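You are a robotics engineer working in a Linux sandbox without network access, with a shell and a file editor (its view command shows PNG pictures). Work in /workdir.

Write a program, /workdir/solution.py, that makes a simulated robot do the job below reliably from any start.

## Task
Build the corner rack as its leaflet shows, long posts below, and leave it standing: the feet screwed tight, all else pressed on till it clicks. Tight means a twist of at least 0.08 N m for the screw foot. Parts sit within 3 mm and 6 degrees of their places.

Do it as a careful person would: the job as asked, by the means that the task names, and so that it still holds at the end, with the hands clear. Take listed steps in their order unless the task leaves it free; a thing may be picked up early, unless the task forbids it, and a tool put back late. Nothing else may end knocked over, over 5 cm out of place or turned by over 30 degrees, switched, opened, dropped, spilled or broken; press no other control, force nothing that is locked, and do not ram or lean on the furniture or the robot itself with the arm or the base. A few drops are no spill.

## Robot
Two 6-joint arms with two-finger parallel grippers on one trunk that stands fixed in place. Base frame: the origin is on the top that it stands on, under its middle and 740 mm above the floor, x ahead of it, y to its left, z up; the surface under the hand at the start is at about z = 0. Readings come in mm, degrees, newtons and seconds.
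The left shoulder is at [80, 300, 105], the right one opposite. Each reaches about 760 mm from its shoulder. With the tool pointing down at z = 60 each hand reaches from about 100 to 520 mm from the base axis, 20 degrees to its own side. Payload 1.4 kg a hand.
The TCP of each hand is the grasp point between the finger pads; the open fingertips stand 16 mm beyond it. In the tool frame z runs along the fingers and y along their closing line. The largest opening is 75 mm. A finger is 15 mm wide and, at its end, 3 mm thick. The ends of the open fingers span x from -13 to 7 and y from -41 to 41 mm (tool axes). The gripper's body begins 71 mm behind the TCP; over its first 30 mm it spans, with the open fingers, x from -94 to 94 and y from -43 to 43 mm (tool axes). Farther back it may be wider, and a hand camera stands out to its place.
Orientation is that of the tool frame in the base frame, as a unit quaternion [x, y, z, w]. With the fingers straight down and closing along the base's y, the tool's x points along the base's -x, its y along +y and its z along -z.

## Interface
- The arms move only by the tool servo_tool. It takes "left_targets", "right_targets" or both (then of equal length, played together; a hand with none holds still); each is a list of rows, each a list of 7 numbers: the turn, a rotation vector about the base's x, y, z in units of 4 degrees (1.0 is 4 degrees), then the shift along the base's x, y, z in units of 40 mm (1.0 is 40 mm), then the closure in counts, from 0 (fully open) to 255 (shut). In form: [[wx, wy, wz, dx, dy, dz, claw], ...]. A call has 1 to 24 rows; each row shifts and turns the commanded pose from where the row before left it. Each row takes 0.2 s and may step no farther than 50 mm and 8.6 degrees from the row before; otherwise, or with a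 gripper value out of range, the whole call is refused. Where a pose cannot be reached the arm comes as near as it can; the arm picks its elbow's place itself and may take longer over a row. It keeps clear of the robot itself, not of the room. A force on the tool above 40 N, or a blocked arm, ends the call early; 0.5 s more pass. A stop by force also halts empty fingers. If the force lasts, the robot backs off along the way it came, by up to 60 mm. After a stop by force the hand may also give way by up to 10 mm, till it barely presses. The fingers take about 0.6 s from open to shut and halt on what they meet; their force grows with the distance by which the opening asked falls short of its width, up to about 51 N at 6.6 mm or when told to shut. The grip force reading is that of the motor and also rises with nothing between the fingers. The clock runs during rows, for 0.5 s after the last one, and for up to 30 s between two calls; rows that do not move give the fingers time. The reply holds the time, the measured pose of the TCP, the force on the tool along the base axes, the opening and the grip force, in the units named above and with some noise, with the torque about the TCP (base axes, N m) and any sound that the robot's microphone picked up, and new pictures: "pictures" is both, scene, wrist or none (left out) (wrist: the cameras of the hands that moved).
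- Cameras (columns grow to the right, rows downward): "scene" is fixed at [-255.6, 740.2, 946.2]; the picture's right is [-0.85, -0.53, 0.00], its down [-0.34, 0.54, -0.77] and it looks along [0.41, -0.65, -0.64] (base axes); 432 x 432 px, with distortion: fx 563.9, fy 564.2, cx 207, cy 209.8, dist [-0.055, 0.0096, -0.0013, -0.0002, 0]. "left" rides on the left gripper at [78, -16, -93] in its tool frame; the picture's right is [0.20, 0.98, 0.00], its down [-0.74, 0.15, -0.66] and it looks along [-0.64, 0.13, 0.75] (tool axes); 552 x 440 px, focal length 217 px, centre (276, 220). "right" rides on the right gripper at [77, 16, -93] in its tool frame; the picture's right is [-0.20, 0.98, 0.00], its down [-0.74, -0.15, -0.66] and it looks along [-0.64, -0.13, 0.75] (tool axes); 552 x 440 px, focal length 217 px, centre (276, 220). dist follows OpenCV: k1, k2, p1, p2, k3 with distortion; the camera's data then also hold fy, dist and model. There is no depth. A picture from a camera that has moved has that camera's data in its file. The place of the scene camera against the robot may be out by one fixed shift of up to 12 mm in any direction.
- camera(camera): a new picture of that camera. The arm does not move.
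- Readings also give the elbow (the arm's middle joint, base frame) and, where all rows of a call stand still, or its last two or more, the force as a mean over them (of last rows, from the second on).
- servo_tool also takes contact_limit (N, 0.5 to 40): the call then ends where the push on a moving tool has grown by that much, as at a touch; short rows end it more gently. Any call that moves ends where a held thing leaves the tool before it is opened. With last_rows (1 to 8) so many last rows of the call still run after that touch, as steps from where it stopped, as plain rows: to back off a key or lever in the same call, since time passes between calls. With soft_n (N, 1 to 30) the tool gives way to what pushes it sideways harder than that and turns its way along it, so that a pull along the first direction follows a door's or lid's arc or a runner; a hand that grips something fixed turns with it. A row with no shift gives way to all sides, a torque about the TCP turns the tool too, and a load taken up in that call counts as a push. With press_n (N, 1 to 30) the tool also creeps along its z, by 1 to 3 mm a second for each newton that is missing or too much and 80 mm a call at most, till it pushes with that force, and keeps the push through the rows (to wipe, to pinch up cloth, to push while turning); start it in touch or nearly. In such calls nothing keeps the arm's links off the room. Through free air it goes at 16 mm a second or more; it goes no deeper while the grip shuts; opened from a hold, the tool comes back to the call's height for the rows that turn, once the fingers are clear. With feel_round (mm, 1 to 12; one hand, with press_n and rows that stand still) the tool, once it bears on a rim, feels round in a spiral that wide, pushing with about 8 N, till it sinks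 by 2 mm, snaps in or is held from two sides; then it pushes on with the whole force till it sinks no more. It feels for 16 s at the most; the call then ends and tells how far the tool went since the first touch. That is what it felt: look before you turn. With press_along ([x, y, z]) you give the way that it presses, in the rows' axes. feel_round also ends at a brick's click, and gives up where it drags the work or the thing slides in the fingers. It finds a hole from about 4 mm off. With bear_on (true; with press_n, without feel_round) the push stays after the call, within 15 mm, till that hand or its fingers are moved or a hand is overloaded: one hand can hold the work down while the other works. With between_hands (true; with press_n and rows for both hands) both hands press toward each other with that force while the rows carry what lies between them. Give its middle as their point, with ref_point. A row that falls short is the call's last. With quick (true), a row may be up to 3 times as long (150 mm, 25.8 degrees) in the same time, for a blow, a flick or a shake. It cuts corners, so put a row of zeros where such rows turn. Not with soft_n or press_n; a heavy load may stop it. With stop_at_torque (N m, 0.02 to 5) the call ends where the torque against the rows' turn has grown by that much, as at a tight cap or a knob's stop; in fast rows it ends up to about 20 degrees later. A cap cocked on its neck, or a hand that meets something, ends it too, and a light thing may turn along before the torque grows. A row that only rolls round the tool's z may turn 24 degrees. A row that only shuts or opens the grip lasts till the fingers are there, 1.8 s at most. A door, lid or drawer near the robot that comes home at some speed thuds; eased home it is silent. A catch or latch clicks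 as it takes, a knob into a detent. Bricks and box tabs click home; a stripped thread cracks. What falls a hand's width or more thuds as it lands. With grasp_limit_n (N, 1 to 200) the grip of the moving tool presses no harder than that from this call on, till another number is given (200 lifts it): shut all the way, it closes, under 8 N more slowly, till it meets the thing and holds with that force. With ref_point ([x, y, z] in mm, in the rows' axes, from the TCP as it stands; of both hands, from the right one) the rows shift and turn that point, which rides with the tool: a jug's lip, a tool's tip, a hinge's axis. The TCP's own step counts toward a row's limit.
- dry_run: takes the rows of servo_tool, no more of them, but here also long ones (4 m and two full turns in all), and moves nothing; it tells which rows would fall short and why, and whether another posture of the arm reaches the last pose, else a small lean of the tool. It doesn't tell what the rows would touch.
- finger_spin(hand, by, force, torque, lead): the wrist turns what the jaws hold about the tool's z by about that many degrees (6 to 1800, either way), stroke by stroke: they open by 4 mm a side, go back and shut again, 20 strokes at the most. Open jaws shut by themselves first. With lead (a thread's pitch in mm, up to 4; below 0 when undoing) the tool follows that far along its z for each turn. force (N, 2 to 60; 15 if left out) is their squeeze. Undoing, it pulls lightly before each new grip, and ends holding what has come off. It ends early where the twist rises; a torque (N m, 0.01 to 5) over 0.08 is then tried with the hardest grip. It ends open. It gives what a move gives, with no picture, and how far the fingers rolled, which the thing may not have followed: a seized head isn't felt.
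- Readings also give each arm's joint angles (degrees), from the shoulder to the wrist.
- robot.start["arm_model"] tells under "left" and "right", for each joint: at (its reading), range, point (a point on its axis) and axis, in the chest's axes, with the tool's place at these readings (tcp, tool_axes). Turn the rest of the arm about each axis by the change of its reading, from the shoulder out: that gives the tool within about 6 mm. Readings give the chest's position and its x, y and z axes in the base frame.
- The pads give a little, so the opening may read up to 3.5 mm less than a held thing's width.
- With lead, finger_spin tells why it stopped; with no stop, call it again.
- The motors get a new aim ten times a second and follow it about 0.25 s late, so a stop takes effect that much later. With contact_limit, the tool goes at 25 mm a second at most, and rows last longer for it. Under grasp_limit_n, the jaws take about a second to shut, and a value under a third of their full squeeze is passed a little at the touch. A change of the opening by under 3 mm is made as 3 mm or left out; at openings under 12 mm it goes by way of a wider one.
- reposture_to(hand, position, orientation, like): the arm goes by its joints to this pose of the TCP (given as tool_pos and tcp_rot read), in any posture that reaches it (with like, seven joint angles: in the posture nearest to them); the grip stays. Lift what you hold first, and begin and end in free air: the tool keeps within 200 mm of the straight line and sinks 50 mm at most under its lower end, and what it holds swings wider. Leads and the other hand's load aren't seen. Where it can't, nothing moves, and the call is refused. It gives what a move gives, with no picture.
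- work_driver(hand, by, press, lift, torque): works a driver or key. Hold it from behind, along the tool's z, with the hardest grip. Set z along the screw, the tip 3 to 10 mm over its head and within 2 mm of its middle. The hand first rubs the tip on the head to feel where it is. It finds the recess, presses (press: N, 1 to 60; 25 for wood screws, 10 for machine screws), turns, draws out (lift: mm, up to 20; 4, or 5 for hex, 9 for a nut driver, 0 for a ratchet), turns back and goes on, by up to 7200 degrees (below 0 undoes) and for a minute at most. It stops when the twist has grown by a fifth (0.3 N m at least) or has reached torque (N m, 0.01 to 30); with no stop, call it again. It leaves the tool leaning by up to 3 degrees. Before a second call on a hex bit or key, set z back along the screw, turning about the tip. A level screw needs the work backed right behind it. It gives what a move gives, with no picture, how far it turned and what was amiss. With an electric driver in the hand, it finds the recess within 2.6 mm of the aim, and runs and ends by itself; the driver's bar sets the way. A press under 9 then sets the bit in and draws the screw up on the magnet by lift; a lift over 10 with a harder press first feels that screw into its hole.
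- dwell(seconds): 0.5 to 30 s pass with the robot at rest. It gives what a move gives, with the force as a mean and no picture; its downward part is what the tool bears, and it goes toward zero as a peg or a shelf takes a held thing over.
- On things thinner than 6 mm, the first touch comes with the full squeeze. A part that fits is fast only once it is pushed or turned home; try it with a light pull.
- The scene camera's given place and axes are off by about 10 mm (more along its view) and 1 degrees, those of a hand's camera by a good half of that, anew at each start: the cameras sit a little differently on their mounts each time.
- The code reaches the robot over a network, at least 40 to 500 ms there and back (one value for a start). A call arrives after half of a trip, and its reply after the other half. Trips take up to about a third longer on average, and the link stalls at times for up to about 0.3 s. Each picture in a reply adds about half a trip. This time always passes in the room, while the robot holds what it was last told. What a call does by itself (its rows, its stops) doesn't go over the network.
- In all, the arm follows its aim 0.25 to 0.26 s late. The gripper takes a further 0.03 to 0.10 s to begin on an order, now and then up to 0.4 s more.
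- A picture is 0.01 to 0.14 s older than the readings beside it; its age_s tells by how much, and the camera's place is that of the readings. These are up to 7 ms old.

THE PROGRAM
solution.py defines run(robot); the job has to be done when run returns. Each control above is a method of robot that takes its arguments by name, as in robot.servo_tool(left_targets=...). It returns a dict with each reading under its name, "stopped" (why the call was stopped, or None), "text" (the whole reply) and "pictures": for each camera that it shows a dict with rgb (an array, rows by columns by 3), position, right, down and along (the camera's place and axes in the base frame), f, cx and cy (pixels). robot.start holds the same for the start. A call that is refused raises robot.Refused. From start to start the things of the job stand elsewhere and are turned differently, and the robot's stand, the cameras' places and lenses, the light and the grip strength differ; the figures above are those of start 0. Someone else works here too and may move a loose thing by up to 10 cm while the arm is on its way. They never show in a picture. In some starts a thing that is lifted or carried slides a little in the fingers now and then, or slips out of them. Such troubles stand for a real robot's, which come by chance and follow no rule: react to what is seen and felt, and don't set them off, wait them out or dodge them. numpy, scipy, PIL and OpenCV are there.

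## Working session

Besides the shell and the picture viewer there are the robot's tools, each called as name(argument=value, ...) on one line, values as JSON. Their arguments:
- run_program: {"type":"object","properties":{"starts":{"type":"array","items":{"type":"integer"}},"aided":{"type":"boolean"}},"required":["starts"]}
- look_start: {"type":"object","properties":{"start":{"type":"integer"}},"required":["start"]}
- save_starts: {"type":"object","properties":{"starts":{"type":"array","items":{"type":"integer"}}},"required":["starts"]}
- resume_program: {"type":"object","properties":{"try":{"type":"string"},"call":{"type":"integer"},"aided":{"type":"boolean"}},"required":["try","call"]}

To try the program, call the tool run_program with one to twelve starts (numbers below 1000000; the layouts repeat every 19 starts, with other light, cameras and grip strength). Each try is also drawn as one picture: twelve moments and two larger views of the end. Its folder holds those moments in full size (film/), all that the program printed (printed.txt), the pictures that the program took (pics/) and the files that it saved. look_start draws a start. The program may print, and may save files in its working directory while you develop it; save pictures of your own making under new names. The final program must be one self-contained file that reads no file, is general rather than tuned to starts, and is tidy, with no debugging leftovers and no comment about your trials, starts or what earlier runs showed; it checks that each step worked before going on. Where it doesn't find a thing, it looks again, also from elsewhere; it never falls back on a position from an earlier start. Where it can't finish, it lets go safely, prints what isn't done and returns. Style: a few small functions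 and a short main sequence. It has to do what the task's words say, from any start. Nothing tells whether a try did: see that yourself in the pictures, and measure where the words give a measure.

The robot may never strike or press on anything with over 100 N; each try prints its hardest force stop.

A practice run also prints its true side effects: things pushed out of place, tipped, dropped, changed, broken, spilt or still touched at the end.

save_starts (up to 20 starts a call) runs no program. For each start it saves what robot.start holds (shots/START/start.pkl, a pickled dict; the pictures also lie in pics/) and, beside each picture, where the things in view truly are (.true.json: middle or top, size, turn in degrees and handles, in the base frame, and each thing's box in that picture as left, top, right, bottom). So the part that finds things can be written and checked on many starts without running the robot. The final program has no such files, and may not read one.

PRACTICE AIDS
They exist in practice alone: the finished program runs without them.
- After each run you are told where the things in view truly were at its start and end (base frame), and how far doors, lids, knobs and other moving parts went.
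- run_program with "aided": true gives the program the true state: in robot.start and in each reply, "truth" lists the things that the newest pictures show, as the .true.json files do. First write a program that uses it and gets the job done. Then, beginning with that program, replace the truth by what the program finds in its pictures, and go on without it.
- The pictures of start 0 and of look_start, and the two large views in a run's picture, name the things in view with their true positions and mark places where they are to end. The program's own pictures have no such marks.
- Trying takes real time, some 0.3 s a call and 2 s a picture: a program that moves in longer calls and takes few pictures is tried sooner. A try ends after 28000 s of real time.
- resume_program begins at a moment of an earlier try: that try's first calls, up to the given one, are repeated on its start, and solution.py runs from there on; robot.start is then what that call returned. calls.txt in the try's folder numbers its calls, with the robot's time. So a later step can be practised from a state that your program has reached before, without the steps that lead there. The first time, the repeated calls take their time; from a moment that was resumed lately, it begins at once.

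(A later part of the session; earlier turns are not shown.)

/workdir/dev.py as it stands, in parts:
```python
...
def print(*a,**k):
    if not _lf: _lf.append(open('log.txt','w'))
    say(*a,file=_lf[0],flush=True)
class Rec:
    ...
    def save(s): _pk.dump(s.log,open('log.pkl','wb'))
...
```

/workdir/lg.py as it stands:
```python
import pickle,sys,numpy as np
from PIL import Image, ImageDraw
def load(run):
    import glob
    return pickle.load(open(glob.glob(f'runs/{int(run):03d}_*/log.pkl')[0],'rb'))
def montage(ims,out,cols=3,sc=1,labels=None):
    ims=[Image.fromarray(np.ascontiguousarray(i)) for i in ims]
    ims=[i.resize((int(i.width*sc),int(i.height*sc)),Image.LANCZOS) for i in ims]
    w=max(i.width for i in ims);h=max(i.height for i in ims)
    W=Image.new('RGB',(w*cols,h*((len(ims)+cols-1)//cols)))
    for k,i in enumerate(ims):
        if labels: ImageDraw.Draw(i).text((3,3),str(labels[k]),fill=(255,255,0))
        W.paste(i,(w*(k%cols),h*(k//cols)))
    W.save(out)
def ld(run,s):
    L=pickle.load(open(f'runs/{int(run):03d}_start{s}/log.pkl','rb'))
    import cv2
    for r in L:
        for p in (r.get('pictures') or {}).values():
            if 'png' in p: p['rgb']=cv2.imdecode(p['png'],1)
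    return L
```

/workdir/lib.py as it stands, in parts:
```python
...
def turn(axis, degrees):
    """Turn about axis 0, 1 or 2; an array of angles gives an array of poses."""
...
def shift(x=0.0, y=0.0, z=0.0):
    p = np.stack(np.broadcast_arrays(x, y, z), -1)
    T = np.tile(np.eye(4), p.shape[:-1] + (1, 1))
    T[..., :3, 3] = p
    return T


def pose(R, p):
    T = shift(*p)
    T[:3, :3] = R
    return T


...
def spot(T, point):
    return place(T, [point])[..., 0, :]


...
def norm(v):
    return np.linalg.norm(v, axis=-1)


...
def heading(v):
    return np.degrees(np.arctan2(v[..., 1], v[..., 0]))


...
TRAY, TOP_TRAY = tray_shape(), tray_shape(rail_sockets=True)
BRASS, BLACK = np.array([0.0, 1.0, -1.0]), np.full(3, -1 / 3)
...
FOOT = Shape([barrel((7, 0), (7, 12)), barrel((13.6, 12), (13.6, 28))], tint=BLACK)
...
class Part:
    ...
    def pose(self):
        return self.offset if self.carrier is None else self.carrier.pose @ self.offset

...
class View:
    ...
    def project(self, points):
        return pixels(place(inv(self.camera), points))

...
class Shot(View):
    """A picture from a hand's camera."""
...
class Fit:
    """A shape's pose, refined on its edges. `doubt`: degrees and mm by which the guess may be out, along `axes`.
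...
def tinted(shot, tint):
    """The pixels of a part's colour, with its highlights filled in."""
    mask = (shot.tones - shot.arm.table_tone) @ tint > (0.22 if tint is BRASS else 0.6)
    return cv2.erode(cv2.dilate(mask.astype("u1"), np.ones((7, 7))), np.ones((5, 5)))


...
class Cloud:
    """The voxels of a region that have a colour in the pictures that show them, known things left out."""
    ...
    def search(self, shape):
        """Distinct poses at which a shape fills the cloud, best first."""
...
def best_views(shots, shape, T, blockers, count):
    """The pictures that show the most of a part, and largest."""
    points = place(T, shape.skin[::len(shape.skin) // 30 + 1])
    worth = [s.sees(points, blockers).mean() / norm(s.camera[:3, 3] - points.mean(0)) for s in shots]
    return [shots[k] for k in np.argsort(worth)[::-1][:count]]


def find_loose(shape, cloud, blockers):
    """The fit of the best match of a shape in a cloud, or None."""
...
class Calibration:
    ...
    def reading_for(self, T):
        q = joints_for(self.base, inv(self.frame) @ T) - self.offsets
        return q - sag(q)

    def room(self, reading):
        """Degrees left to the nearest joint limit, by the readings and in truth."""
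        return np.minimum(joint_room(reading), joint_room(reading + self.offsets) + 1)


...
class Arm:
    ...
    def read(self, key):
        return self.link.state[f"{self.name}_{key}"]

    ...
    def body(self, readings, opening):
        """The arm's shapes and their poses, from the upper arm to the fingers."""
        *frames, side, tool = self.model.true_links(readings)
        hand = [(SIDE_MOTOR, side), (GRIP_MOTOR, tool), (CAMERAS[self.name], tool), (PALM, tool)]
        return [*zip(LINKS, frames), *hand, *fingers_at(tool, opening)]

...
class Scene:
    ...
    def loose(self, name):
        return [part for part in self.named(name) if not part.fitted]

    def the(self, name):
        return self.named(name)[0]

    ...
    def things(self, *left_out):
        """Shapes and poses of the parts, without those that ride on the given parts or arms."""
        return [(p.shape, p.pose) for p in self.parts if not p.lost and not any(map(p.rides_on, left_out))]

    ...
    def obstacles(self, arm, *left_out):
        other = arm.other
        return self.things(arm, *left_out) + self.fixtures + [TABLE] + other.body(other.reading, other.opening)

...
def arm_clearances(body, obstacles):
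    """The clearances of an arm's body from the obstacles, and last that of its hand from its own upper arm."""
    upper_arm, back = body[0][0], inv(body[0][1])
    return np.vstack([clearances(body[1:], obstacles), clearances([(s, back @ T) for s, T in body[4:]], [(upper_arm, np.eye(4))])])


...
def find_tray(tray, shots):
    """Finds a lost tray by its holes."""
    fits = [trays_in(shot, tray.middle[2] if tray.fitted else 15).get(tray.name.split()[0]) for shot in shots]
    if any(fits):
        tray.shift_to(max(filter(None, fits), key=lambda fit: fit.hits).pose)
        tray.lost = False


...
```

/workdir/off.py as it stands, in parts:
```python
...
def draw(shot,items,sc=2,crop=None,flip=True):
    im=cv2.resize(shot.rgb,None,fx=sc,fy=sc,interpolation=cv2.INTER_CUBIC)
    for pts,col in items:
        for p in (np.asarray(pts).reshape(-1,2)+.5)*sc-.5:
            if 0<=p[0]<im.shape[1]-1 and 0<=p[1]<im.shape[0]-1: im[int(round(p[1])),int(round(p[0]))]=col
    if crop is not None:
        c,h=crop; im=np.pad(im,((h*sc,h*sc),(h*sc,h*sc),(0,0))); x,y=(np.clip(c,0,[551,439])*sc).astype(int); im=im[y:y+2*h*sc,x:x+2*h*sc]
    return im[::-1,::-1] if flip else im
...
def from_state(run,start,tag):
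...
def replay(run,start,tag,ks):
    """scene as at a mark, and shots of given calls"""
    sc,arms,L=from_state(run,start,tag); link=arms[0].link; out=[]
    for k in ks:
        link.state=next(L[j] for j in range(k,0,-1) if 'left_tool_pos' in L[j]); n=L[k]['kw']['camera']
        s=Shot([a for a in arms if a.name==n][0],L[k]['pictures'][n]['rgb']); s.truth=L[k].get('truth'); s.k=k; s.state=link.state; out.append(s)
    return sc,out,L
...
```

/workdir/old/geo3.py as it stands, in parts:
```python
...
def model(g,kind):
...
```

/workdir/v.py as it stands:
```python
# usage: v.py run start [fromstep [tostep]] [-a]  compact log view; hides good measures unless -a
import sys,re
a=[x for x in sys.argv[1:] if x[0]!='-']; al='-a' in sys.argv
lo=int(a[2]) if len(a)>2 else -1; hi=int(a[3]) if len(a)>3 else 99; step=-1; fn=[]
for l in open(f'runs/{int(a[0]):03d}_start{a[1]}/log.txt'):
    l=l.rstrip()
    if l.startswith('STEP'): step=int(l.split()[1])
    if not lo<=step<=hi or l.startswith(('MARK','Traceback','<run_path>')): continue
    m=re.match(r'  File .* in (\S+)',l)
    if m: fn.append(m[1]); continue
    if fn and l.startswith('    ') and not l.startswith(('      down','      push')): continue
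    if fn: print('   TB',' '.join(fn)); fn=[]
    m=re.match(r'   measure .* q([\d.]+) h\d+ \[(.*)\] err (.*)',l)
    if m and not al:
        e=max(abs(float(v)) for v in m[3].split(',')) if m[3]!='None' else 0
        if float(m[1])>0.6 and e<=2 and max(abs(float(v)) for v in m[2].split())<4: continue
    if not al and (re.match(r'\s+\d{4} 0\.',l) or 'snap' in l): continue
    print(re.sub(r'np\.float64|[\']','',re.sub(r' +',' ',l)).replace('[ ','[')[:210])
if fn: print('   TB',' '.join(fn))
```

```bash
cd /workdir; python3 v.py 53 120 15 | head -50; echo ======; python3 v.py 53 122 0 | head -110
```

```text
STEP 15 guard rail call 1040 t 2349.2
 relocate guard rail right [510.6 -378.1 3.6] [408.7 -150. 3.8] [50.9 48.6 48.5 48.3 48.9]
 gripped guard rail at 5.7 of 6.4 [0.3 -0. 0. -0.4 0.1 -1.7]
 measure guard rail q0.87 h197 [2.7 4. 0.2 -1.2 1.2 1.1] err -0,0,1
 measure guard rail q0.59 h130 [-4.4 -1.8 -0.8 0.3 -1.9 -1.5] err -1,-0,-1
 down -7.0 [0.1 -0.2 0.1 1.4 0.9 -2.1] [0.5, 0.9, 2.9]
 measure guard rail q0.63 h162 [1.4 -2.9 4.4 -1.4 4.2 -0.3] err -2,2,0
 relocate guard rail left [407.3 -145.8 3.6] [193.3 165.7 3.8] [15.2 13.3 15.7]
 measure guard rail q0.64 h165 [1.7 0.5 -3.8 1.1 -4.1 -0.5] err -1,-2,1
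 gripped guard rail at 5.5 of 6.4 [0. -0.2 -0.1 -0.5 0.8 1.3]
 measure guard rail q0.64 h169 [3.9 1.5 -1.9 -0.6 1.1 0.2] err 2,-4,1
the guard rail cannot be put in its place as it is held; trying again
 measure guard rail q0.52 h141 [-0.7 -0.3 -0.8 -0.2 0.1 -0.2] err 2,-3,1
 down -7.0 [-0. -0.2 0.1 -0.2 -0.1 -1.3] [-1.5, 0.8, 1.2]
 seek: lost [] 9
 relocate guard rail left [405.4 -145.6 3.6] [181.3 162.4 3.8] [17.2 14.1]
 measure guard rail q0.61 h164 [1. 0.7 -0.7 2.1 -4. -0.3] err -0,-3,1
 gripped guard rail at 6.9 of 6.4 [0.4 0.5 -0. -1.5 1.5 0.3]
 measure guard rail q0.72 h194 [15.4 5.3 -3. -1.3 1.7 -1.6] err 3,-5,0
the guard rail cannot be put in its place as it is held; trying again
the guard rail cannot be put in its place as it is held; trying again
the guard rail cannot be put in its place as it is held; trying again
the guard rail cannot be put in its place as it is held; trying again
the guard rail cannot be put in its place as it is held; trying again
the guard rail cannot be put in its place as it is held; trying again
   TB run experiment persist persist free_hands free_hand put_back set_down carry

======
STEP 0 foot call 62 t 76.0
 measure foot q0.62 h40 [3.8 -4.7 10.4 0.9 0.4 0.5] err 1,1,0
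 gripped foot at 26.4 of 27.2 [-0.1 -0.3 -0. 0.6 0.3 1.7]
 # 77 {stopped: stopped in row 5 (right hand): the held thing left the tool; the comma}
stopped in row 5 (right hand): the held thing left the tool; the commanded pose is now the measured one; trying again
   TB screw_foot start_foot travel follow
 stock pink tray q0.51 h418 [-0.4 -0.3 0.7 2.2 0.8 -0.5]
 stock guard rail q0.50 h152 [-0.4 -0.3 0.6 0.3 -0.1 -0. ]
 seek: lost [foot] 9
 seek: lost [] 18
 gripped foot at 26.4 of 27.2 [-0.1 -0.1 -0.1 0.2 -0.6 1.1]
 down 2.0 [0.2 -0.2 0.1 -0.3 0.1 9.1] [2.0, 1.6, 6.3]
 stroke 2190 2 0.31 0.9 [-1.7 -0.6 -1.6]
 stroke 2205 1 0.22 1.0 [-2.7 0.4 -0.9]
STEP 1 foot call 222 t 474.5
 relocate grey tray right [402. -71.8 15. ] [336.5 -78.4 15. ] [12.7 11.6 10.3 8.4 10.1]
 gripped grey tray at 26.4 of 27.2 [0.1 -0.1 -0.2 0.4 -0.8 -0.2]
 measure grey tray q0.85 h33 [0.2 -0. -0.2 0.4 0.3 -1.4] err -0,3,-1
 measure grey tray q0.95 h35 [0.3 0.2 -0.7 1. -0.6 -0.7] err 3,0,-1
 down -7.0 [0.2 -0.4 -0. 0.5 0.6 -1. ] [0.3, 0.5, 4.6]
 measure foot q0.52 h34 [-0.7 -0.3 -0.4 -0.4 -1. -0.1] err -0,1,-1
 gripped foot at 26.4 of 27.2 [0.1 0.2 0.2 -0.4 0.1 -0.6]
 down 5.0 [-0.1 -0.2 0.3 0.6 -0. 11.4] [0.2, 0.4, 2.9]
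 stroke 2190 6 0.37 -0.3 [-2.9 -2.3 -1.2]
 stroke 2205 1 0.23 0.2 [0.7 -1.2 -1.3]
STEP 2 foot call 362 t 760.0
 relocate grey tray right [332.3 -80.1 15. ] [322.5 -74.3 15. ] [5.1 6.3 6.6 6.6 5.5 5.1 6.3 6.6 5.2 5.5]
 gripped grey tray at 26.4 of 27.2 [0.1 -0. 0. 0.2 0.4 0.3]
 down -7.0 [0.3 -0.2 0.3 0.9 1. 0.3] [1.1, 1.2, 5.8]
 push out foot [276.3 -208.1 14. ] -5 False [-30.9 16.4 0. ] [22.2 -6.2 -3.8] [0.3 -0.3 -0.9] 11
 measure foot q0.51 h41 [1.1 -0.7 0.1 0.6 -0.4 0.1] err 1,1,0
 pushed [-0.2 -0.2 -0.3 3.8 -1.2 -1.1] [0.5, -0.6, 0.5]
 pushed [-0.3 0.3 -0.2 -0.9 -0.7 -3.7] [1.8, 0.3, -0.5]
 pushed [-0.2 0.4 -0.2 -1.7 -1.1 -1. ] [0.7, -0.1, -0.7]
 pushed [0.1 -0.1 0.4 0.9 0.2 1.2] [0.8, 0.1, 0.2]
 pushed [0.3 -0.2 -0. 0.3 1.4 0.3] [1.1, 0.0, 0.2]
 pushed [0.2 0. 0. -0.4 0.1 -0.4] [3.1, 0.8, 0.2]
 pushed [0.1 0.1 -0. 0.5 0.1 0.3] [0.6, 0.4, 0.2]
 pushed [-0.1 -0.1 -0. -0.9 0.2 -0.2] [0.9, 0.1, -0.2]
 pushed [-0.3 -0. -0.1 -0.4 -0.9 -0.3] [1.7, 0.2, 0.4]
 pushed [0.2 -0. 0. 0.2 -0.1 0.8] [0.5, 1.3, 0.4]
 stock white tray q0.52 h611 [1. -0.7 -0.9 2. -2.3 0.2]
 seek: lost [] 9
 push out foot [240.8 -203.4 14. ] 6 False [-17.7 9.4 0. ] [19.1 -9.9 -10.2] [-0. -0. -1.] 8
 pushed [-0.2 0.3 0.3 0.4 -1.5 -1.3] [1.3, 0.0, 0.3]
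 pushed [0.2 0.1 -0.1 -0.2 -0.4 -0.7] [1.2, 0.5, 0.9]
 pushed [0.2 0.1 -0. 0.3 0.3 -0.6] [2.4, 0.8, 0.0]
 pushed [-0. -0.2 -0.1 0.6 1.1 0.1] [4.9, 2.6, 0.5]
 pushed [-0. -0.1 -0. -0.6 0.5 0.3] [0.9, -0.3, -0.8]
 pushed [-0. -0.1 0.1 0.1 -0.4 0.3] [1.4, -0.3, -0.5]
 pushed [-0.1 -0. 0.1 -0.9 -1.2 0. ] [1.8, 0.1, -0.8]
 seek: lost [foot] 6
 seek: lost [foot] 12
 seek: lost [] 15
 push out foot [219.4 -192.6 14. ] 109 False [0.7 20. 0. ] [0.4 -26.7 -6.2] [0.3 -0.3 -0.9] 8
 measure foot q0.55 h42 [-0.4 0.3 -0.5 0.3 -0.8 0.1] err 1,-0,0
 pushed [-0.4 0.2 0.3 -1.4 -3.4 -1.7] [0.1, -1.1, -0.3]
 pushed [-0.2 0. -0.4 0.1 -0.6 -0.2] [-0.1, -1.9, -0.5]
 pushed [0.2 -0.4 -0.2 0.7 -1.2 0.9] [-0.6, -2.2, 0.2]
 pushed [-0.3 0.1 0.3 -0.5 -1.1 0.7] [-0.9, -2.3, 0.5]
 pushed [-0.5 -0.2 0.2 0.3 -1.9 0.5] [-1.3, -3.2, 1.3]
 pushed [-0.1 0.3 -0. -0.6 -0.1 -0.2] [-0.2, -2.4, 1.0]
 pushed [0.3 -0.1 0.2 0.2 1.9 -0.3] [0.2, -2.2, 0.2]
 stock white tray q0.50 h669 [1.7 0.4 -1.8 1.1 -2.2 0.2]
 seek: lost [foot] 9
 seek: lost [foot] 18
 seek: lost [] 27
 push out foot [220.9 -169.4 14. ] -53 False [8.8 -18. 0. ] [-11. 21.6 -6.4] [-0.2 -0.2 -0.9] 8
 pushed [0.1 -0.1 -0.4 -0.9 0.5 -1.1] [0.1, -0.6, 0.1]
 pushed [-0. 0.2 0.1 0.5 0.5 -1.8] [0.6, 0.0, 0.3]
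 pushed [-0.3 0.3 -0.2 -0.5 1. -1.3] [1.3, 1.6, -0.7]
 pushed [-0.2 -0. 0.2 -1.2 -1.6 0.5] [0.2, 2.0, -0.3]
 pushed [-0. 0.1 -0.2 0.7 -0.9 0.4] [-0.8, 0.0, -1.1]
 pushed [-0.1 -0.2 0.1 0.3 1.1 0.4] [1.3, 1.6, 0.1]
 pushed [-0.1 0. 0.1 -1.2 -0.2 -0.4] [1.2, 1.4, -0.4]
 seek: lost [] 9
 push out foot [232.2 -190.9 14. ] 22 False [-18.8 6.8 0. ] [21.7 -7.7 -3.7] [0. 0.4 -0.9] 8
 measure foot q0.42 h31 [0.2 0.2 0.1 -0.2 -0.4 -0. ] err -1,-0,-0
 pushed [-0.2 -0.1 0.1 -0.3 -0.7 -0.5] [3.5, -1.4, 0.1]
 pushed [-0.2 -0.1 0.1 0.1 0.2 0.3] [2.2, -0.5, 0.7]
 pushed [0. -0. -0.3 -0.4 0.9 -0.4] [2.7, -0.6, 0.0]
 pushed [0. -0.2 -0.2 1.8 -0.6 -0.2] [1.6, 0.6, 1.4]
 pushed [0.3 -0.2 0.2 0.5 0.1 1.6] [1.7, 0.1, 0.1]
 pushed [-0.2 0.4 -0.1 -2.2 0. -0.7] [1.0, -0.6, 0.8]
 pushed [-0. 0.1 0.3 -0. -0.1 -0.6] [1.5, -0.1, 0.2]
 seek: lost [] 9
 push out foot [210.9 -183.5 14. ] 25 False [6.2 19. 0. ] [-7. -25.8 -5.7] [0.4 -0.3 -0.9] 8
 measure foot q0.68 h52 [-0.4 5.6 1.8 1.4 -0.8 -0.7] err 1,1,-1
 pushed [-0.5 0.4 0. -1.3 -3.3 -1.6] [-1.4, -0.1, 0.2]
 pushed [-0.1 0.1 0.1 1.6 -0.7 -0.6] [0.8, 1.0, -0.1]
 pushed [0.2 -0.2 0.1 0.1 0.8 0.5] [0.3, -2.4, 0.0]
 pushed [0.1 -0. 0.1 -0.9 0.1 0.1] [-0.7, -1.3, -0.6]
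 pushed [-0.3 0.1 -0.2 -0.7 -1.2 -1.1] [-0.9, -2.3, -0.4]
 pushed [-0.1 -0.1 0.1 0.2 1.8 -0.2] [0.2, -1.0, -0.4]
 pushed [0. 0. 0.1 0.1 -0.5 0.6] [-0.7, -0.6, -0.2]
 seek: lost [foot] 9
 seek: lost [] 15
 relocate foot left [256.9 244.6 14. ] [148.8 -15.5 14. ] [6.8 6. 5.9 6. 7.6 9.7 6.6 6.3 7.2 13.3]
 measure foot q0.24 h18 [-0. 0.2 0.2 7.4 0.2 -0.1] err -6,285,-18
the foot is not where it was; trying again
 stock foot q0.25 h40 [-1.4 -0.2 -0.6 -2.7 5.3 0.3]
 seek: lost [foot] 9
 seek: lost [] 18
 push out foot [216. -165.4 14. ] -12 False [8.8 18. 0. ] [-11.7 -23.7 -6.9] [-0.1 -0.1 -1. ] 8
 pushed [-0.3 0.4 0.1 -1.7 -2.5 -1.6] [-0.9, -1.8, 0.2]
 pushed [-0.1 0.1 0.1 0.5 0.2 0.3] [-0.8, -2.6, -0.1]
 pushed [-0.1 0.2 0.1 -0.4 0.2 -0.1] [-0.3, -1.7, 0.5]
 pushed [-0. -0.1 -0. 0.5 -0.2 0.4] [-1.0, -1.0, 0.4]
 pushed [-0.2 0.1 -0. -0.8 -1.3 0.1] [-1.2, -1.9, 0.1]
 pushed [-0.2 0.1 -0. 0. 0.1 0. ] [-0.1, -2.8, -0.4]Exception ignored on flushing sys.stdout:
BrokenPipeError: [Errno 32] Broken pipe
```

```bash
cd /workdir; python3 v.py 53 122 2 | grep -v "pushed\|seek" | tail -n +12 | cut -c1-150 | head -70; python3 - <<'E'
from off import *
L=ld(53,122); last=None
for k,r in enumerate(L):
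    for t in r.get('truth') or []:
        if 'foot' in t['name'] and t['centre'][2]<20:
            s=(t['centre'],t['tilt'])
            if last is None or norm(np.array(s[0])-last[0])>8: print(k,s,end='; '); last=s
print()
L=ld(53,119)
for k in range(1000,1062):
    r=L[k]; tt={t['name'].split()[0]:t for t in r.get('truth') or []}
    f=lambda n: '%s %s %d/%d'%(n,np.array(tt[n]['centre']).astype(int),tt[n]['yaw'],tt[n]['tilt']) if n in tt else ''
    print(k,r['call'][:3],''.join(x[0]+str(len(v)) for x,v in r['kw'].items() if 'targets' in x),r.get('right_tool_pos') or '',r.get('right_ft_force') or '',f('white'),f('guard'),r.get('heard') or '')
E
```

```text
 push out foot [220.9 -169.4 14. ] -53 False [8.8 -18. 0. ] [-11. 21.6 -6.4] [-0.2 -0.2 -0.9] 8
 push out foot [232.2 -190.9 14. ] 22 False [-18.8 6.8 0. ] [21.7 -7.7 -3.7] [0. 0.4 -0.9] 8
 measure foot q0.42 h31 [0.2 0.2 0.1 -0.2 -0.4 -0. ] err -1,-0,-0
 push out foot [210.9 -183.5 14. ] 25 False [6.2 19. 0. ] [-7. -25.8 -5.7] [0.4 -0.3 -0.9] 8
 measure foot q0.68 h52 [-0.4 5.6 1.8 1.4 -0.8 -0.7] err 1,1,-1
 relocate foot left [256.9 244.6 14. ] [148.8 -15.5 14. ] [6.8 6. 5.9 6. 7.6 9.7 6.6 6.3 7.2 13.3]
 measure foot q0.24 h18 [-0. 0.2 0.2 7.4 0.2 -0.1] err -6,285,-18
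the foot is not where it was; trying again
 stock foot q0.25 h40 [-1.4 -0.2 -0.6 -2.7 5.3 0.3]
 push out foot [216. -165.4 14. ] -12 False [8.8 18. 0. ] [-11.7 -23.7 -6.9] [-0.1 -0.1 -1. ] 8
 stock white tray q0.54 h679 [-0.6 -0.1 0.7 -2.3 -0.3 -0.3]
 push out foot [224.5 -146.6 14. ] -2 False [-20. 1.4 0. ] [23.4 -0.1 -5.7] [0.1 0.2 -1. ] 8
 measure foot q0.56 h40 [2.1 1.8 1.2 -0.2 -0.4 -0.7] err 0,1,-1
 stock long post q0.53 h139 [0.4 1.3 -0.5 -2.2 0.4 0.1]
 push out foot [198.9 -146.1 14. ] -52 False [-14.4 13.9 0. ] [18.4 -17.9 -5.8] [-0.1 0.2 -1. ] 8
 stock white tray q0.54 h643 [0.2 -0.2 -0. 1.9 0.9 -0.2]
 push out foot [184. -128.4 14. ] 53 False [6.2 19. 0. ] [-7.4 -21.9 -7.3] [-0.1 0.1 -1. ] 8
 relocate foot left [191.1 -109.1 14. ] [200. -42.9 19.3] [5. 5.6 6. 5.2 5.2]
 measure foot q0.62 h50 [1.2 1. -0.6 1.4 -2.9 0.1] err 3,-2,0
 gripped foot at 25.9 of 27.1 [-0.3 0.1 -0.1 0.4 -0.8 1.1]
 down -7.0 [-0.1 0.1 -0.4 -0.4 -0.1 -1. ] [0.6, -0.9, 5.2]
 measure foot q0.13 h11 [0. -0.3 -4.2 7.9 -0.8 0. ] err -7,-7,5
the foot is not where it was; trying again
 stock foot q0.47 h84 [-0.4 0.5 -0.8 9.1 3.3 0.1]
 relocate foot left [209.1 -39.5 19.3] [233.8 29.5 13.2] [14.6 13.7 13.6 14.3 14.2]
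 measure foot q0.39 h35 [3.3 -2.5 13.3 17.3 11. -0.3] err 11,8,5
the foot is not where it was; trying again
 stock long post q0.48 h72 [0.5 0.1 -0.3 0.4 -1.3 0.1]
 stock foot q0.49 h77 [-0.9 1. -0.7 0. 1.1 -0.2]
 relocate foot left [209.1 -38.5 19.2] [177.2 -41.9 18.4] [6.4 7.2 7.3 7.7 6.4 7.8 8.9 8. 8.8 8.8]
 measure foot q0.35 h28 [0.2 0.2 0.2 -0.6 -0.5 0.2] err -6,-2,5
the foot is not where it was; trying again
 stock foot q0.51 h84 [-0.6 0.5 -0.5 -0.1 -0.4 -0.3]
 relocate foot left [209. -38.9 19.2] [253.4 62.6 13.2] [16.2 16.4 17. 15.7 15.4]
 measure foot q0.29 h22 [0. -0. 0. 3.5 -2.2 -0.1] err -2,-4,5
the foot is not where it was; trying again
 stock foot q0.51 h85 [0.8 0.4 2.2 0.4 -0. -0.3]
 stock finial q0.49 h35 [0. 0.1 -0.2 0.6 -1.1 0.1]
 relocate foot left [209.5 -38.9 19.2] [289.9 32.6 13.2] [11.6 12. 11.9 10.8 11.6]
 measure foot q0.25 h18 [0. -0. 0.1 -4.6 -2.9 0.5] err -10,-5,6
the foot is not where it was; trying again
 stock foot q0.34 h56 [0.4 -0.4 0.9 -0.2 -0.9 -0.2]
 push out foot [215.5 -35.3 14. ] 85 False [-18.8 -6.8 0. ] [23.8 9.1 -3.6] [0.2 0.5 -0.8] 8
 measure foot q0.69 h54 [-1.8 -3. 8.1 -0.3 0. -0.7] err 0,2,-1
 relocate foot left [264.4 253.8 19. ] [140.6 14.5 13.6] [12.6 12.2 12.4 12.4 12.5]
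 measure foot q0.19 h9 [-4.3 0.1 -5.8 -4. -3.1 -0.8] err -10,291,-14
the foot is not where it was; trying again
   TB run experiment persist persist screw_foot start_foot take_foot lay_ready relocate fetch grasp measure

77 ([276.0, -209.0, 14.0], 0); 401 ([267.0, -205.0, 14.0], 0); 404 ([258.0, -203.0, 14.0], 0); 407 ([247.0, -203.0, 14.0], 0); 441 ([237.0, -202.0, 14.0], 0); 443 ([230.0, -198.0, 14.0], 0); 446 ([219.0, -193.0, 14.0], 0); 495 ([219.0, -182.0, 14.0], 0); 497 ([221.0, -170.0, 14.0], 0); 574 ([225.0, -177.0, 14.0], 0); 576 ([230.0, -186.0, 14.0], 0); 614 ([221.0, -187.0, 14.0], 0); 616 ([213.0, -185.0, 14.0], 0); 651 ([212.0, -177.0, 14.0], 0); 653 ([215.0, -168.0, 14.0], 0); 751 ([219.0, -159.0, 14.0], 0); 753 ([222.0, -151.0, 14.0], 0); 807 ([215.0, -147.0, 14.0], 0); 810 ([201.0, -147.0, 14.0], 0); 834 ([193.0, -140.0, 14.0], 0); 837 ([187.0, -133.0, 14.0], 0); 869 ([185.0, -124.0, 14.0], 0); 872 ([190.0, -113.0, 14.0], 0); 947 ([215.0, -37.0, 14.0], 0); 1088 ([204.0, -41.0, 14.0], 0); 1090 ([192.0, -44.0, 14.0], 0); 
1000 ser r8 [473.4, -382.0, 90.4] [0.1, -0.3, -1.3] white [ 422 -137  220] -103/0 guard [ 489 -410   54] -90/8 
1001 cam    white [ 422 -137  220] -103/0 guard [ 489 -410   54] -90/8 
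1002 ser r23 [359.0, -97.2, 327.3] [-1.8, -5.7, -8.7] white [ 422 -137  220] -103/0 guard [ 367 -129  290] -100/2 
1003 cam    white [ 422 -137  220] -103/0 guard [ 367 -129  290] -100/2 
1004 ser r7 [360.4, -92.1, 309.0] [3.7, 5.9, 7.0] white [ 422 -137  220] -103/0 guard [ 369 -125  272] -101/2 
1005 cam    white [ 422 -137  220] -103/0 guard [ 369 -125  272] -101/2 
1006 ser r4 [360.6, -92.0, 302.2] [1.3, 0.7, 1.9] white [ 422 -137  220] -103/0 guard [ 369 -125  265] -101/3 
1007 ser r3 [360.0, -93.5, 298.8] [1.5, 2.3, 1.9] white [ 422 -137  220] -103/0 guard [ 369 -127  262] -101/3 
1008 ser r3 [359.8, -94.2, 297.1] [1.0, 2.4, 2.6] white [ 422 -137  220] -103/0 guard [ 369 -127  260] -101/3 
1009 ser r3 [360.0, -95.0, 296.8] [0.2, 2.3, 3.5] white [ 423 -138  220] -103/0 guard [ 369 -127  260] -101/3 
1010 ser r3 [359.7, -95.3, 296.6] [0.4, -2.0, -0.7] white [ 422 -138  220] -103/0 guard [ 369 -128  260] -101/4 
1011 ser r13 [356.4, -89.8, 285.4] [-0.7, 0.9, 7.0] white [ 422 -139  219] -103/0 guard [ 366 -125  253] -101/11 
1012 ser r20 [355.0, -90.4, 286.4] [-0.4, -0.5, 2.1] white [ 421 -138  220] -103/1 guard [ 364 -124  253] -101/12 
1013 ser r20 [352.7, -89.7, 286.0] [-0.6, 1.5, 1.9] white [ 419 -138  220] -103/1 guard [ 362 -123  253] -101/13 
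1014 ser r20 [351.1, -89.2, 285.3] [2.4, 4.8, 5.6] white [ 418 -137  221] -103/2 guard [ 360 -123  252] -101/14 
1015 ser r7 [358.0, -90.2, 300.8] [-2.6, -3.1, -6.4] white [ 419 -138  228] -105/5 guard [ 365 -123  267] -102/10 
1016 ser r6 [360.5, -92.1, 310.7] [0.1, -0.2, -3.3] white [ 418 -138  232] -108/9 guard [ 367 -124  276] -103/6 
1017 cam    white [ 418 -138  232] -108/9 guard [ 367 -124  276] -103/6 
1018 ser r8 [358.3, -103.7, 325.3] [0.7, 3.1, -1.0] white [ 415 -138  240] -113/21 guard [ 364 -130  285] -106/10 
1019 ser r3 [359.1, -101.5, 325.1] [0.4, 0.2, -2.2] white [ 414 -134  239] -114/22 guard [ 365 -127  285] -106/11 
1020 ser r3 [358.9, -101.0, 324.7] [0.9, 1.4, 0.3] white [ 414 -133  238] -114/23 guard [ 365 -126  284] -106/12 
1021 ser r3 [359.8, -100.0, 323.6] [0.1, 1.8, 1.1] white [ 416 -131  238] -114/22 guard [ 366 -124  283] -106/12 
1022 ser r2 [360.2, -100.8, 323.5] [-1.0, -0.1, -2.5] white [ 416 -132  238] -114/22 guard [ 367 -125  283] -106/12 
1023 ser r2 [359.6, -101.5, 324.3] [0.7, 3.5, 2.4] white [ 415 -133  238] -114/22 guard [ 366 -126  284] -106/12 
1024 ser r3 [359.7, -100.5, 323.6] [-0.5, 0.5, 0.3] white [ 415 -133  238] -114/22 guard [ 366 -126  283] -106/12 
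1025 ser r2 [360.7, -99.8, 322.8] [0.2, 2.4, 1.4] white [ 417 -131  237] -113/22 guard [ 367 -124  282] -106/12 
1026 ser r5 [361.0, -97.9, 321.3] [-0.9, -1.7, -2.6] white [ 419 -130  236] -113/22 guard [ 368 -123  281] -106/13 
1027 ser r3 [362.3, -96.8, 319.8] [2.1, 1.9, 2.7] white [ 421 -128  236] -112/21 guard [ 370 -121  279] -106/13 
1028 ser r3 [363.0, -95.7, 318.3] [1.8, 2.3, 2.8] white [ 423 -126  235] -111/21 guard [ 371 -120  278] -106/14 
1029 ser r13 [363.7, -89.1, 313.6] [1.1, 2.2, 8.0] white [ 425 -120  233] -109/19 guard [ 372 -114  275] -106/14 
1030 ser r6 [358.4, -90.5, 317.2] [0.1, -0.1, -0.3] white [ 419 -120  235] -107/19 guard [ 364 -115  277] -106/12 
1031 ser r6 [355.8, -96.2, 320.5] [0.5, 1.6, -0.8] white [ 417 -124  235] -105/20 guard [ 361 -121  280] -106/10 
1032 ser r5 [354.4, -104.8, 318.7] [-1.4, -3.1, -6.5] white [ 414 -136  233] -105/18 guard [ 359 -131  279] -106/8 
1033 ser r6 [355.8, -104.5, 324.1] [1.1, 0.6, -2.1] white [ 416 -134  237] -106/20 guard [ 361 -130  284] -106/9 
1034 ser r4 [358.4, -102.3, 330.0] [0.4, 1.9, -0.1] white [ 421 -132  244] -106/21 guard [ 365 -128  289] -106/11 
1035 cam    white [ 421 -132  244] -106/21 guard [ 365 -128  289] -106/11 
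1036 ser r22 [487.0, -384.2, 148.1] [-3.2, 0.6, 6.7] white [ 492 -329   75] -152/86 guard [ 489 -408  111] -96/35 
1037 cam    white [ 492 -329   75] -152/86 guard [ 489 -408  111] -96/35 
1038 ser r8 [497.7, -390.7, 145.7] [-3.8, -0.4, 13.4] white [ 499 -330   75] -146/89 guard [ 504 -419  113] -95/29 
1039 ser r9 [497.7, -388.1, 145.6] [-4.3, -0.2, 14.5] white [ 500 -329   75] -146/88 guard [ 504 -417  114] -95/29 
1040 ser r9 [498.3, -383.9, 146.3] [-3.4, -1.0, 14.9] white [ 500 -327   75] -144/86 guard [ 506 -412  115] -94/28 
1041 ser r9 [498.0, -385.1, 145.6] [-2.1, -0.8, 13.7] white [ 500 -327   75] -145/87 guard [ 505 -413  114] -95/28 
1042 ser r9 [498.7, -385.9, 145.2] [-4.6, 0.1, 13.7] white [ 501 -327   75] -145/87 guard [ 506 -414  113] -95/29 
1043 ser r9 [498.9, -386.3, 145.5] [-2.2, -1.9, 14.5] white [ 501 -327   75] -145/87 guard [ 506 -414  114] -95/28 
1044 ser r9 [499.5, -386.8, 143.9] [-4.1, -0.8, 14.2] white [ 502 -327   75] -145/87 guard [ 507 -415  114] -95/28 
1045 ser r9 [503.5, -388.2, 157.2] [0.2, -0.3, 1.3] white [ 502 -325   75] -144/86 guard [ 511 -415  120] -94/26 
1046 ser r4 [490.6, -388.2, 140.0] [0.3, -0.6, 3.7] white [ 501 -325   75] -144/86 guard [ 492 -415  103] -96/35 
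1047 cam    white [ 501 -325   75] -144/86 guard [ 492 -415  103] -96/35 
1048 ser r7 [492.1, -386.9, 138.0] [-3.5, -1.6, 12.5] white [ 502 -323   75] -143/86 guard [ 496 -415  105] -96/33 
1049 ser r7 [493.9, -388.8, 134.2] [-5.2, -3.0, 15.4] white [ 503 -324   75] -143/87 guard [ 498 -417  105] -96/31 
1050 ser r8 [496.1, -385.9, 135.6] [-4.3, -1.2, 15.1] white [ 504 -322   74] -142/86 guard [ 501 -414  106] -95/31 
1051 ser r8 [496.1, -385.1, 137.0] [-4.5, -1.6, 15.7] white [ 505 -322   74] -142/86 guard [ 501 -414  106] -95/31 
1052 ser r8 [496.6, -385.1, 137.1] [-3.2, -2.0, 14.5] white [ 505 -321   74] -142/86 guard [ 502 -413  106] -95/31 
1053 ser r8 [497.0, -384.9, 136.3] [-5.3, -2.0, 14.6] white [ 506 -321   74] -142/86 guard [ 502 -413  105] -95/31 
1054 ser r8 [497.9, -387.4, 135.1] [-3.8, -1.6, 16.0] white [ 506 -322   74] -142/87 guard [ 503 -416  105] -95/30 
1055 ser r8 [498.9, -385.6, 136.5] [-2.6, -1.2, 15.3] white [ 507 -321   74] -141/87 guard [ 505 -414  106] -95/30 
1056 ser r8 [503.4, -389.3, 149.7] [-1.4, -0.3, 1.0] white [ 507 -320   75] -141/86 guard [ 509 -416  112] -95/28 
1057 ser r4 [485.3, -387.0, 131.6] [0.8, -1.4, 3.5] white [ 505 -318   75] -141/86 guard [ 485 -414   95] -97/37 
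1058 cam    white [ 505 -318   75] -141/86 guard [ 485 -414   95] -97/37 
1059 ser r6 [487.4, -387.6, 125.8] [-5.1, -0.5, 12.0] white [ 507 -315   74] -138/86 guard [ 489 -415   91] -96/35 
1060 ser r6 [488.6, -389.1, 122.0] [-7.2, -2.0, 15.0] white [ 508 -315   74] -139/88 guard [ 492 -417   91] -96/34 
1061 ser r7 [489.0, -388.9, 123.3] [-5.8, -2.7, 14.5] white [ 509 -315   74] -138/88 guard [ 492 -418   91] -97/34 
```

```bash
cd /workdir; grep -n -A8 "held thing left" runs/04[5-9]_*/log.txt runs/050_*/log.txt | grep -v "File\|^\S*\s*[~^]\|Traceback" | cut -c1-150 | head -24; cat > t10.py <<'E'
from off import *
from PIL import Image
import lib
L=ld(53,122)
ks=[k for k in range(447,492) if L[k]['call']=='camera']; print(ks)
sc,shots,L=replay(53,122,1,ks[:9])
for a in sc.arms: pass
tray=sc.the('grey tray'); tray.pose=shift(323,-74,15)@turn(2,heading(tray.pose[:3,0]))@turn(0,180)@shift(*-TRAY.middle)
find_tray(tray,shots)
foot=sc.loose('foot')[0]; foot.lost=True
T=shift(219,-193,28)@turn(0,180)
ims=[]
for s in shots:
    im=draw(s,[],sc=2,crop=(s.project(np.array([219,-193,14.])),50)); m=s.rgb.copy(); 
    s2=Shot.__new__(Shot); s2.rgb=np.repeat(tinted(s,BLACK)[...,None]*255,3,2)
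    ims.append(np.vstack([im,draw(s2,[],sc=2,crop=(s.project(np.array([219,-193,14.])),50))]))
Image.fromarray(np.hstack(ims)).save('o.png')
cloud=Cloud(shots,BLACK,(-10,-590,1),(610,260,62),sc.things()+sc.fixtures)
for T2 in cloud.search(FOOT): print(spot(T2,FOOT.middle))
views=best_views(shots,FOOT,T,sc.things(),4); f=Fit(FOOT,T,views,[1,1,15,4,4,3],sc.things()); print(f.quality,f.hits)
f=find_loose(FOOT,cloud,sc.things()); print(f and (f.quality,f.hits,spot(f.pose,FOOT.middle)))
E
python3 t10.py
```

```text
runs/045_start89/log.txt:227:   # 953 {'stopped': 'stopped in row 5 (right hand): the held thing left the tool; the comma'}
runs/045_start89/log.txt:228:stopped in row 5 (right hand): the held thing left the tool; the commanded pose is now the measured one; trying again
runs/045_start89/log.txt-231-    goal = carry(scene, arm, part, goal)
runs/045_start89/log.txt-233-    travel(scene, arm, hovers[np.flatnonzero(arm.model.room(hovers) > 2.5).max(initial=0)])
runs/045_start89/log.txt-236-    arm.follow(route(scene, arm, goal))
--
runs/045_start89/log.txt:240:<run_path>.Stopped: stopped in row 5 (right hand): the held thing left the tool; the commanded pose is now the measured o
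runs/045_start89/log.txt-241-   seek: lost [] 9
runs/045_start89/log.txt-242-   relocate finial right [ 564.8 -317.1   10.4] [211.6  53.5  10.4] [15.8 13.9 13.8 14.1 13.9]
runs/045_start89/log.txt-243-   measure finial q0.51 h30 [0.3 0.2 1.3 2.7 2.5 0. ] err 2,1,0
runs/045_start89/log.txt-244-   gripped finial at 19.6 of 31.3 [-0.1 -0.9 -0.2  3.1 -1.2  2.6]
runs/045_start89/log.txt-245-      down 5.0 [ 0.6 -0.5  0.1  0.5  1.6 11.1] [0.1, 0.3, 1.2]
runs/045_start89/log.txt-246-   measure finial q0.16 h9 [ -0.4  -0.9 -15.5   8.    4.1  -0.2] err -11,-7,-1
runs/045_start89/log.txt-247-the finial is not where it was; trying again
runs/045_start89/log.txt-248-   stock finial q0.16 h27 [ 0.2 -0.7 -2.7 13.   0.8  0. ]
--
runs/050_start77/log.txt:36:   # 250 {'stopped': 'stopped in row 5 (right hand): the held thing left the tool; the comma'}
runs/050_start77/log.txt:37:stopped in row 5 (right hand): the held thing left the tool; the commanded pose is now the measured one; trying again
runs/050_start77/log.txt-40-    goal = carry(scene, arm, part, goal)
runs/050_start77/log.txt-42-    travel(scene, arm, hovers[np.flatnonzero(arm.model.room(hovers) > 2.5).max(initial=0)])
runs/050_start77/log.txt-45-    arm.follow(route(scene, arm, goal))
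--
runs/050_start77/log.txt:49:<run_path>.Stopped: stopped in row 5 (right hand): the held thing left the tool; the commanded pose is now the measured on
runs/050_start77/log.txt-50-   stock guard rail q0.45 h242 [-0.2  1.  -0.6 -1.6 -1.1 -0.6]
[450, 452, 455, 458, 460, 462, 465, 467, 469, 472, 474, 476, 479, 481, 483, 486]Traceback (most recent call last):
  File "/workdir/t10.py", line 14, in <module>
    im=draw(s,[],sc=2,crop=(s.project(np.array([219,-193,14.])),50)); m=s.rgb.copy();
  File "/workdir/off.py", line 45, in draw
    c,h=crop; im=np.pad(im,((h*sc,h*sc),(h*sc,h*sc),(0,0))); x,y=(np.clip(c,0,[551,439])*sc).astype(int); im=im[y:y+2*h*sc,x:x+2*h*sc]
                                                             ^^^
ValueError: not enough values to unpack (expected 2, got 1)
```

View /workdir/o.png

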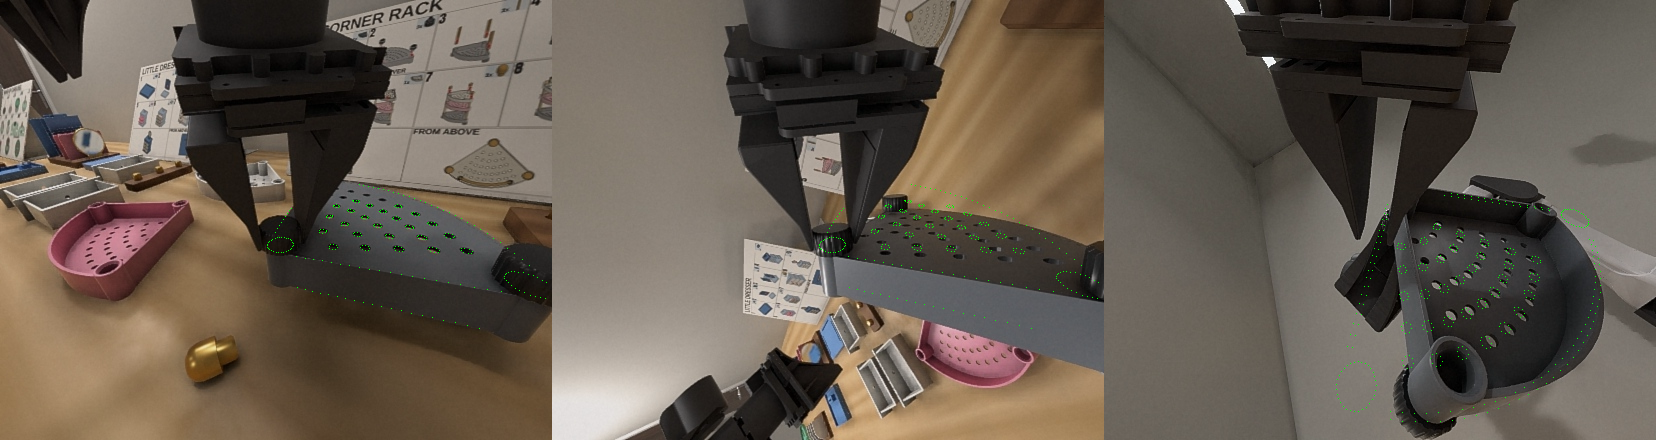

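```bash
cd /workdir; sed -i 's/s.project(np.array(\[219,-193,14.\]))/s.project(np.array([[219,-193,14.]]))[0]/g' t10.py; python3 t10.py
```

```text
[450, 452, 455, 458, 460, 462, 465, 467, 469, 472, 474, 476, 479, 481, 483, 486]
[ 83.  177.8  48.4]
0.555205047318612 176
None
```

View /workdir/o.png

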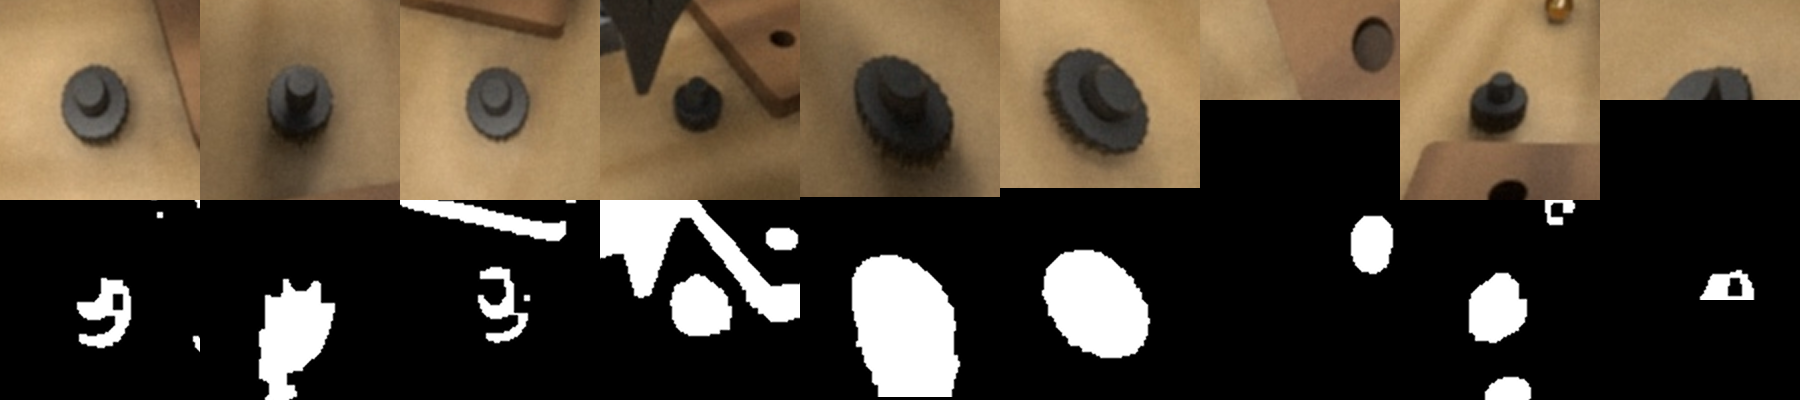

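```bash
cd /workdir; python3 - <<'E'
import re,glob
for f in sorted(glob.glob('runs/04[5-9]_*/log.txt')+glob.glob('runs/05[013]_*/log.txt')):
    s=open(f).read()
    if '== guard rail' not in s: continue
    s=s[s.rindex('STEP 15'):]; s=s[s.index('== guard rail'):] if '== guard rail' in s else ''
    o=[]
    for l in s.splitlines():
        l=re.sub(r' +',' ',l).replace('[ ','[')
        if l.startswith('== '): o.append(l.split()[3][0]+' t'+l.split()[-1])
        if 'together' in l: o.append('T%d'%l.count('('))
        m=re.match(r' (down \S+|nudge) \[(.*?)\]',l)
        if m: v=m[2].split(); o.append('%s(%s %s %s)'%(m[1][0],*v[3:]))
        m=re.match(r' push (\d+) (\w+)',l)
        if m: o.append(m[1]+m[2][0])
    print(f[5:-8],' '.join(o[:12]))
E
cat > t11.py <<'E'
from off import *
import lib
sc,arms,L=from_state(53,120,14); Lf,R=arms; link=sc.link
ks=[k for k in range(1100,len(L)) if L[k]['call']=='camera']; print(ks)
g=[k for k in range(1100,len(L)) if L[k]['kw'].get('grasp_limit_n') and L[k]['left_gripper_width']<8]; print(g)
link.state=L[g[-1]]; T=Lf.pose; print(T[:3,3],T[:3,2],Lf.reading)
link.state=next(r for r in L[::-1] if 'left_tool_pos' in r); print(Lf.reading)
for dz in (0,4,32):
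  q=Lf.model.reading_for(shift(z=dz)@T@shift(z=[0,-18,-36])); print(dz,Lf.model.room(q),arm_clearances(Lf.body(q,6.4),sc.obstacles(Lf,sc.the('guard rail'))).min(0))
E
python3 t11.py
```

```text
045_start78 r t47 T4 d(1.3 2.1 -0.5) 18F 23T
045_start79 r t45 T4 d(0.9 -0.1 -0.8) 18F 23T
045_start85 r t45 T4 d(1.6 1.6 -1.2) 18F 23T
045_start89 r t47 T2 d(1.9 -1.3 10.5) n(-9.3 4.1 -5.7) 18F 23T
045_start93 r t41 T2 d(1.2 0.8 11.9) n(-1. 3.1 9.2) T2 d(0.5 1.1 12.) n(-2.5 4.3 9.4) T2 d(0.4 0.6 11.7) n(-2.7 3.4 9.3) T2 d(2.1 0.1 -0.5)
050_start101 r t61 T4 d(0.6 1.3 -0.3) 18F 23T
050_start109 r t45 T2 d(2.2 1.3 -3.3) 18F 23T
050_start110 r t47 T2 d(1. -1.4 -0.5) 18T
050_start76 r t61 T4 d(1.1 2. -1.1) 18T
050_start77 r t61 T4 d(1.5 0.9 -0.6) 18T
050_start80 r t61 r t61 r t61 r t61 r t61 r t61 r t61
050_start81 r t47 T2 d(2.3 -0.9 -1.1) 18T
050_start88 r t61 T4 d(1.8 2.7 -1.5) 18T
051_start102 r t45 T4 d(2. 0.3 -0.5) 18T
051_start105 r t45 T4 d(1. 0. -0.9) 18F 23T
051_start106 r t61 T4 d(0.3 2.3 6.2) n(-0.8 0.2 -4.8) 18T
051_start111 r t64 T4 d(2.6 2. 9.2) n(-1.9 -0.1 -4.1) 18T
051_start113 r t61 T4 d(0.6 1.3 -0.9) 18T
051_start99 r t61 T4 d(0.3 1.4 -1.) 18T
053_start114 r t61 T4 d(0.8 0.9 -0.6) 18T
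053_start115 r t61 T4 d(1.4 2.9 -1.2) 18T
053_start116 r t47 T4 d(0.9 0.5 -0.7) 18T
053_start117 r t45 T4 d(1. 1.3 0.) 18F 23T
053_start119 r t47 T2 d(0.6 -3.1 12.2) n(-5.5 2.6 0.3) 18F 23F 31F T2 d(5.6 7. 14.8) n(5.5 14.8 9.6) T2 d(25. -4.8 56.1)
053_start123 r t41 T2 d(1.1 0.8 -0.5) 18T
[1103, 1106, 1108, 1110, 1114, 1117, 1119, 1122, 1124, 1126, 1130, 1147]
[1143]
[ 465.9 -129.4   20.4] [-0.  -0.7 -0.7] [-39.5  62.3  38.9  47.9  35.   20.2]
[-39.4  63.6  28.5  56.7  34.6  20.4]
0 [13.9 16.  17.3] [ 3.3 14.3 14.6]
4 [12.7 14.8 16.1] [ 7.3 14.8 14.2]
32 [0.5 2.9 3.9] [10.3 16.7 14.7]
```

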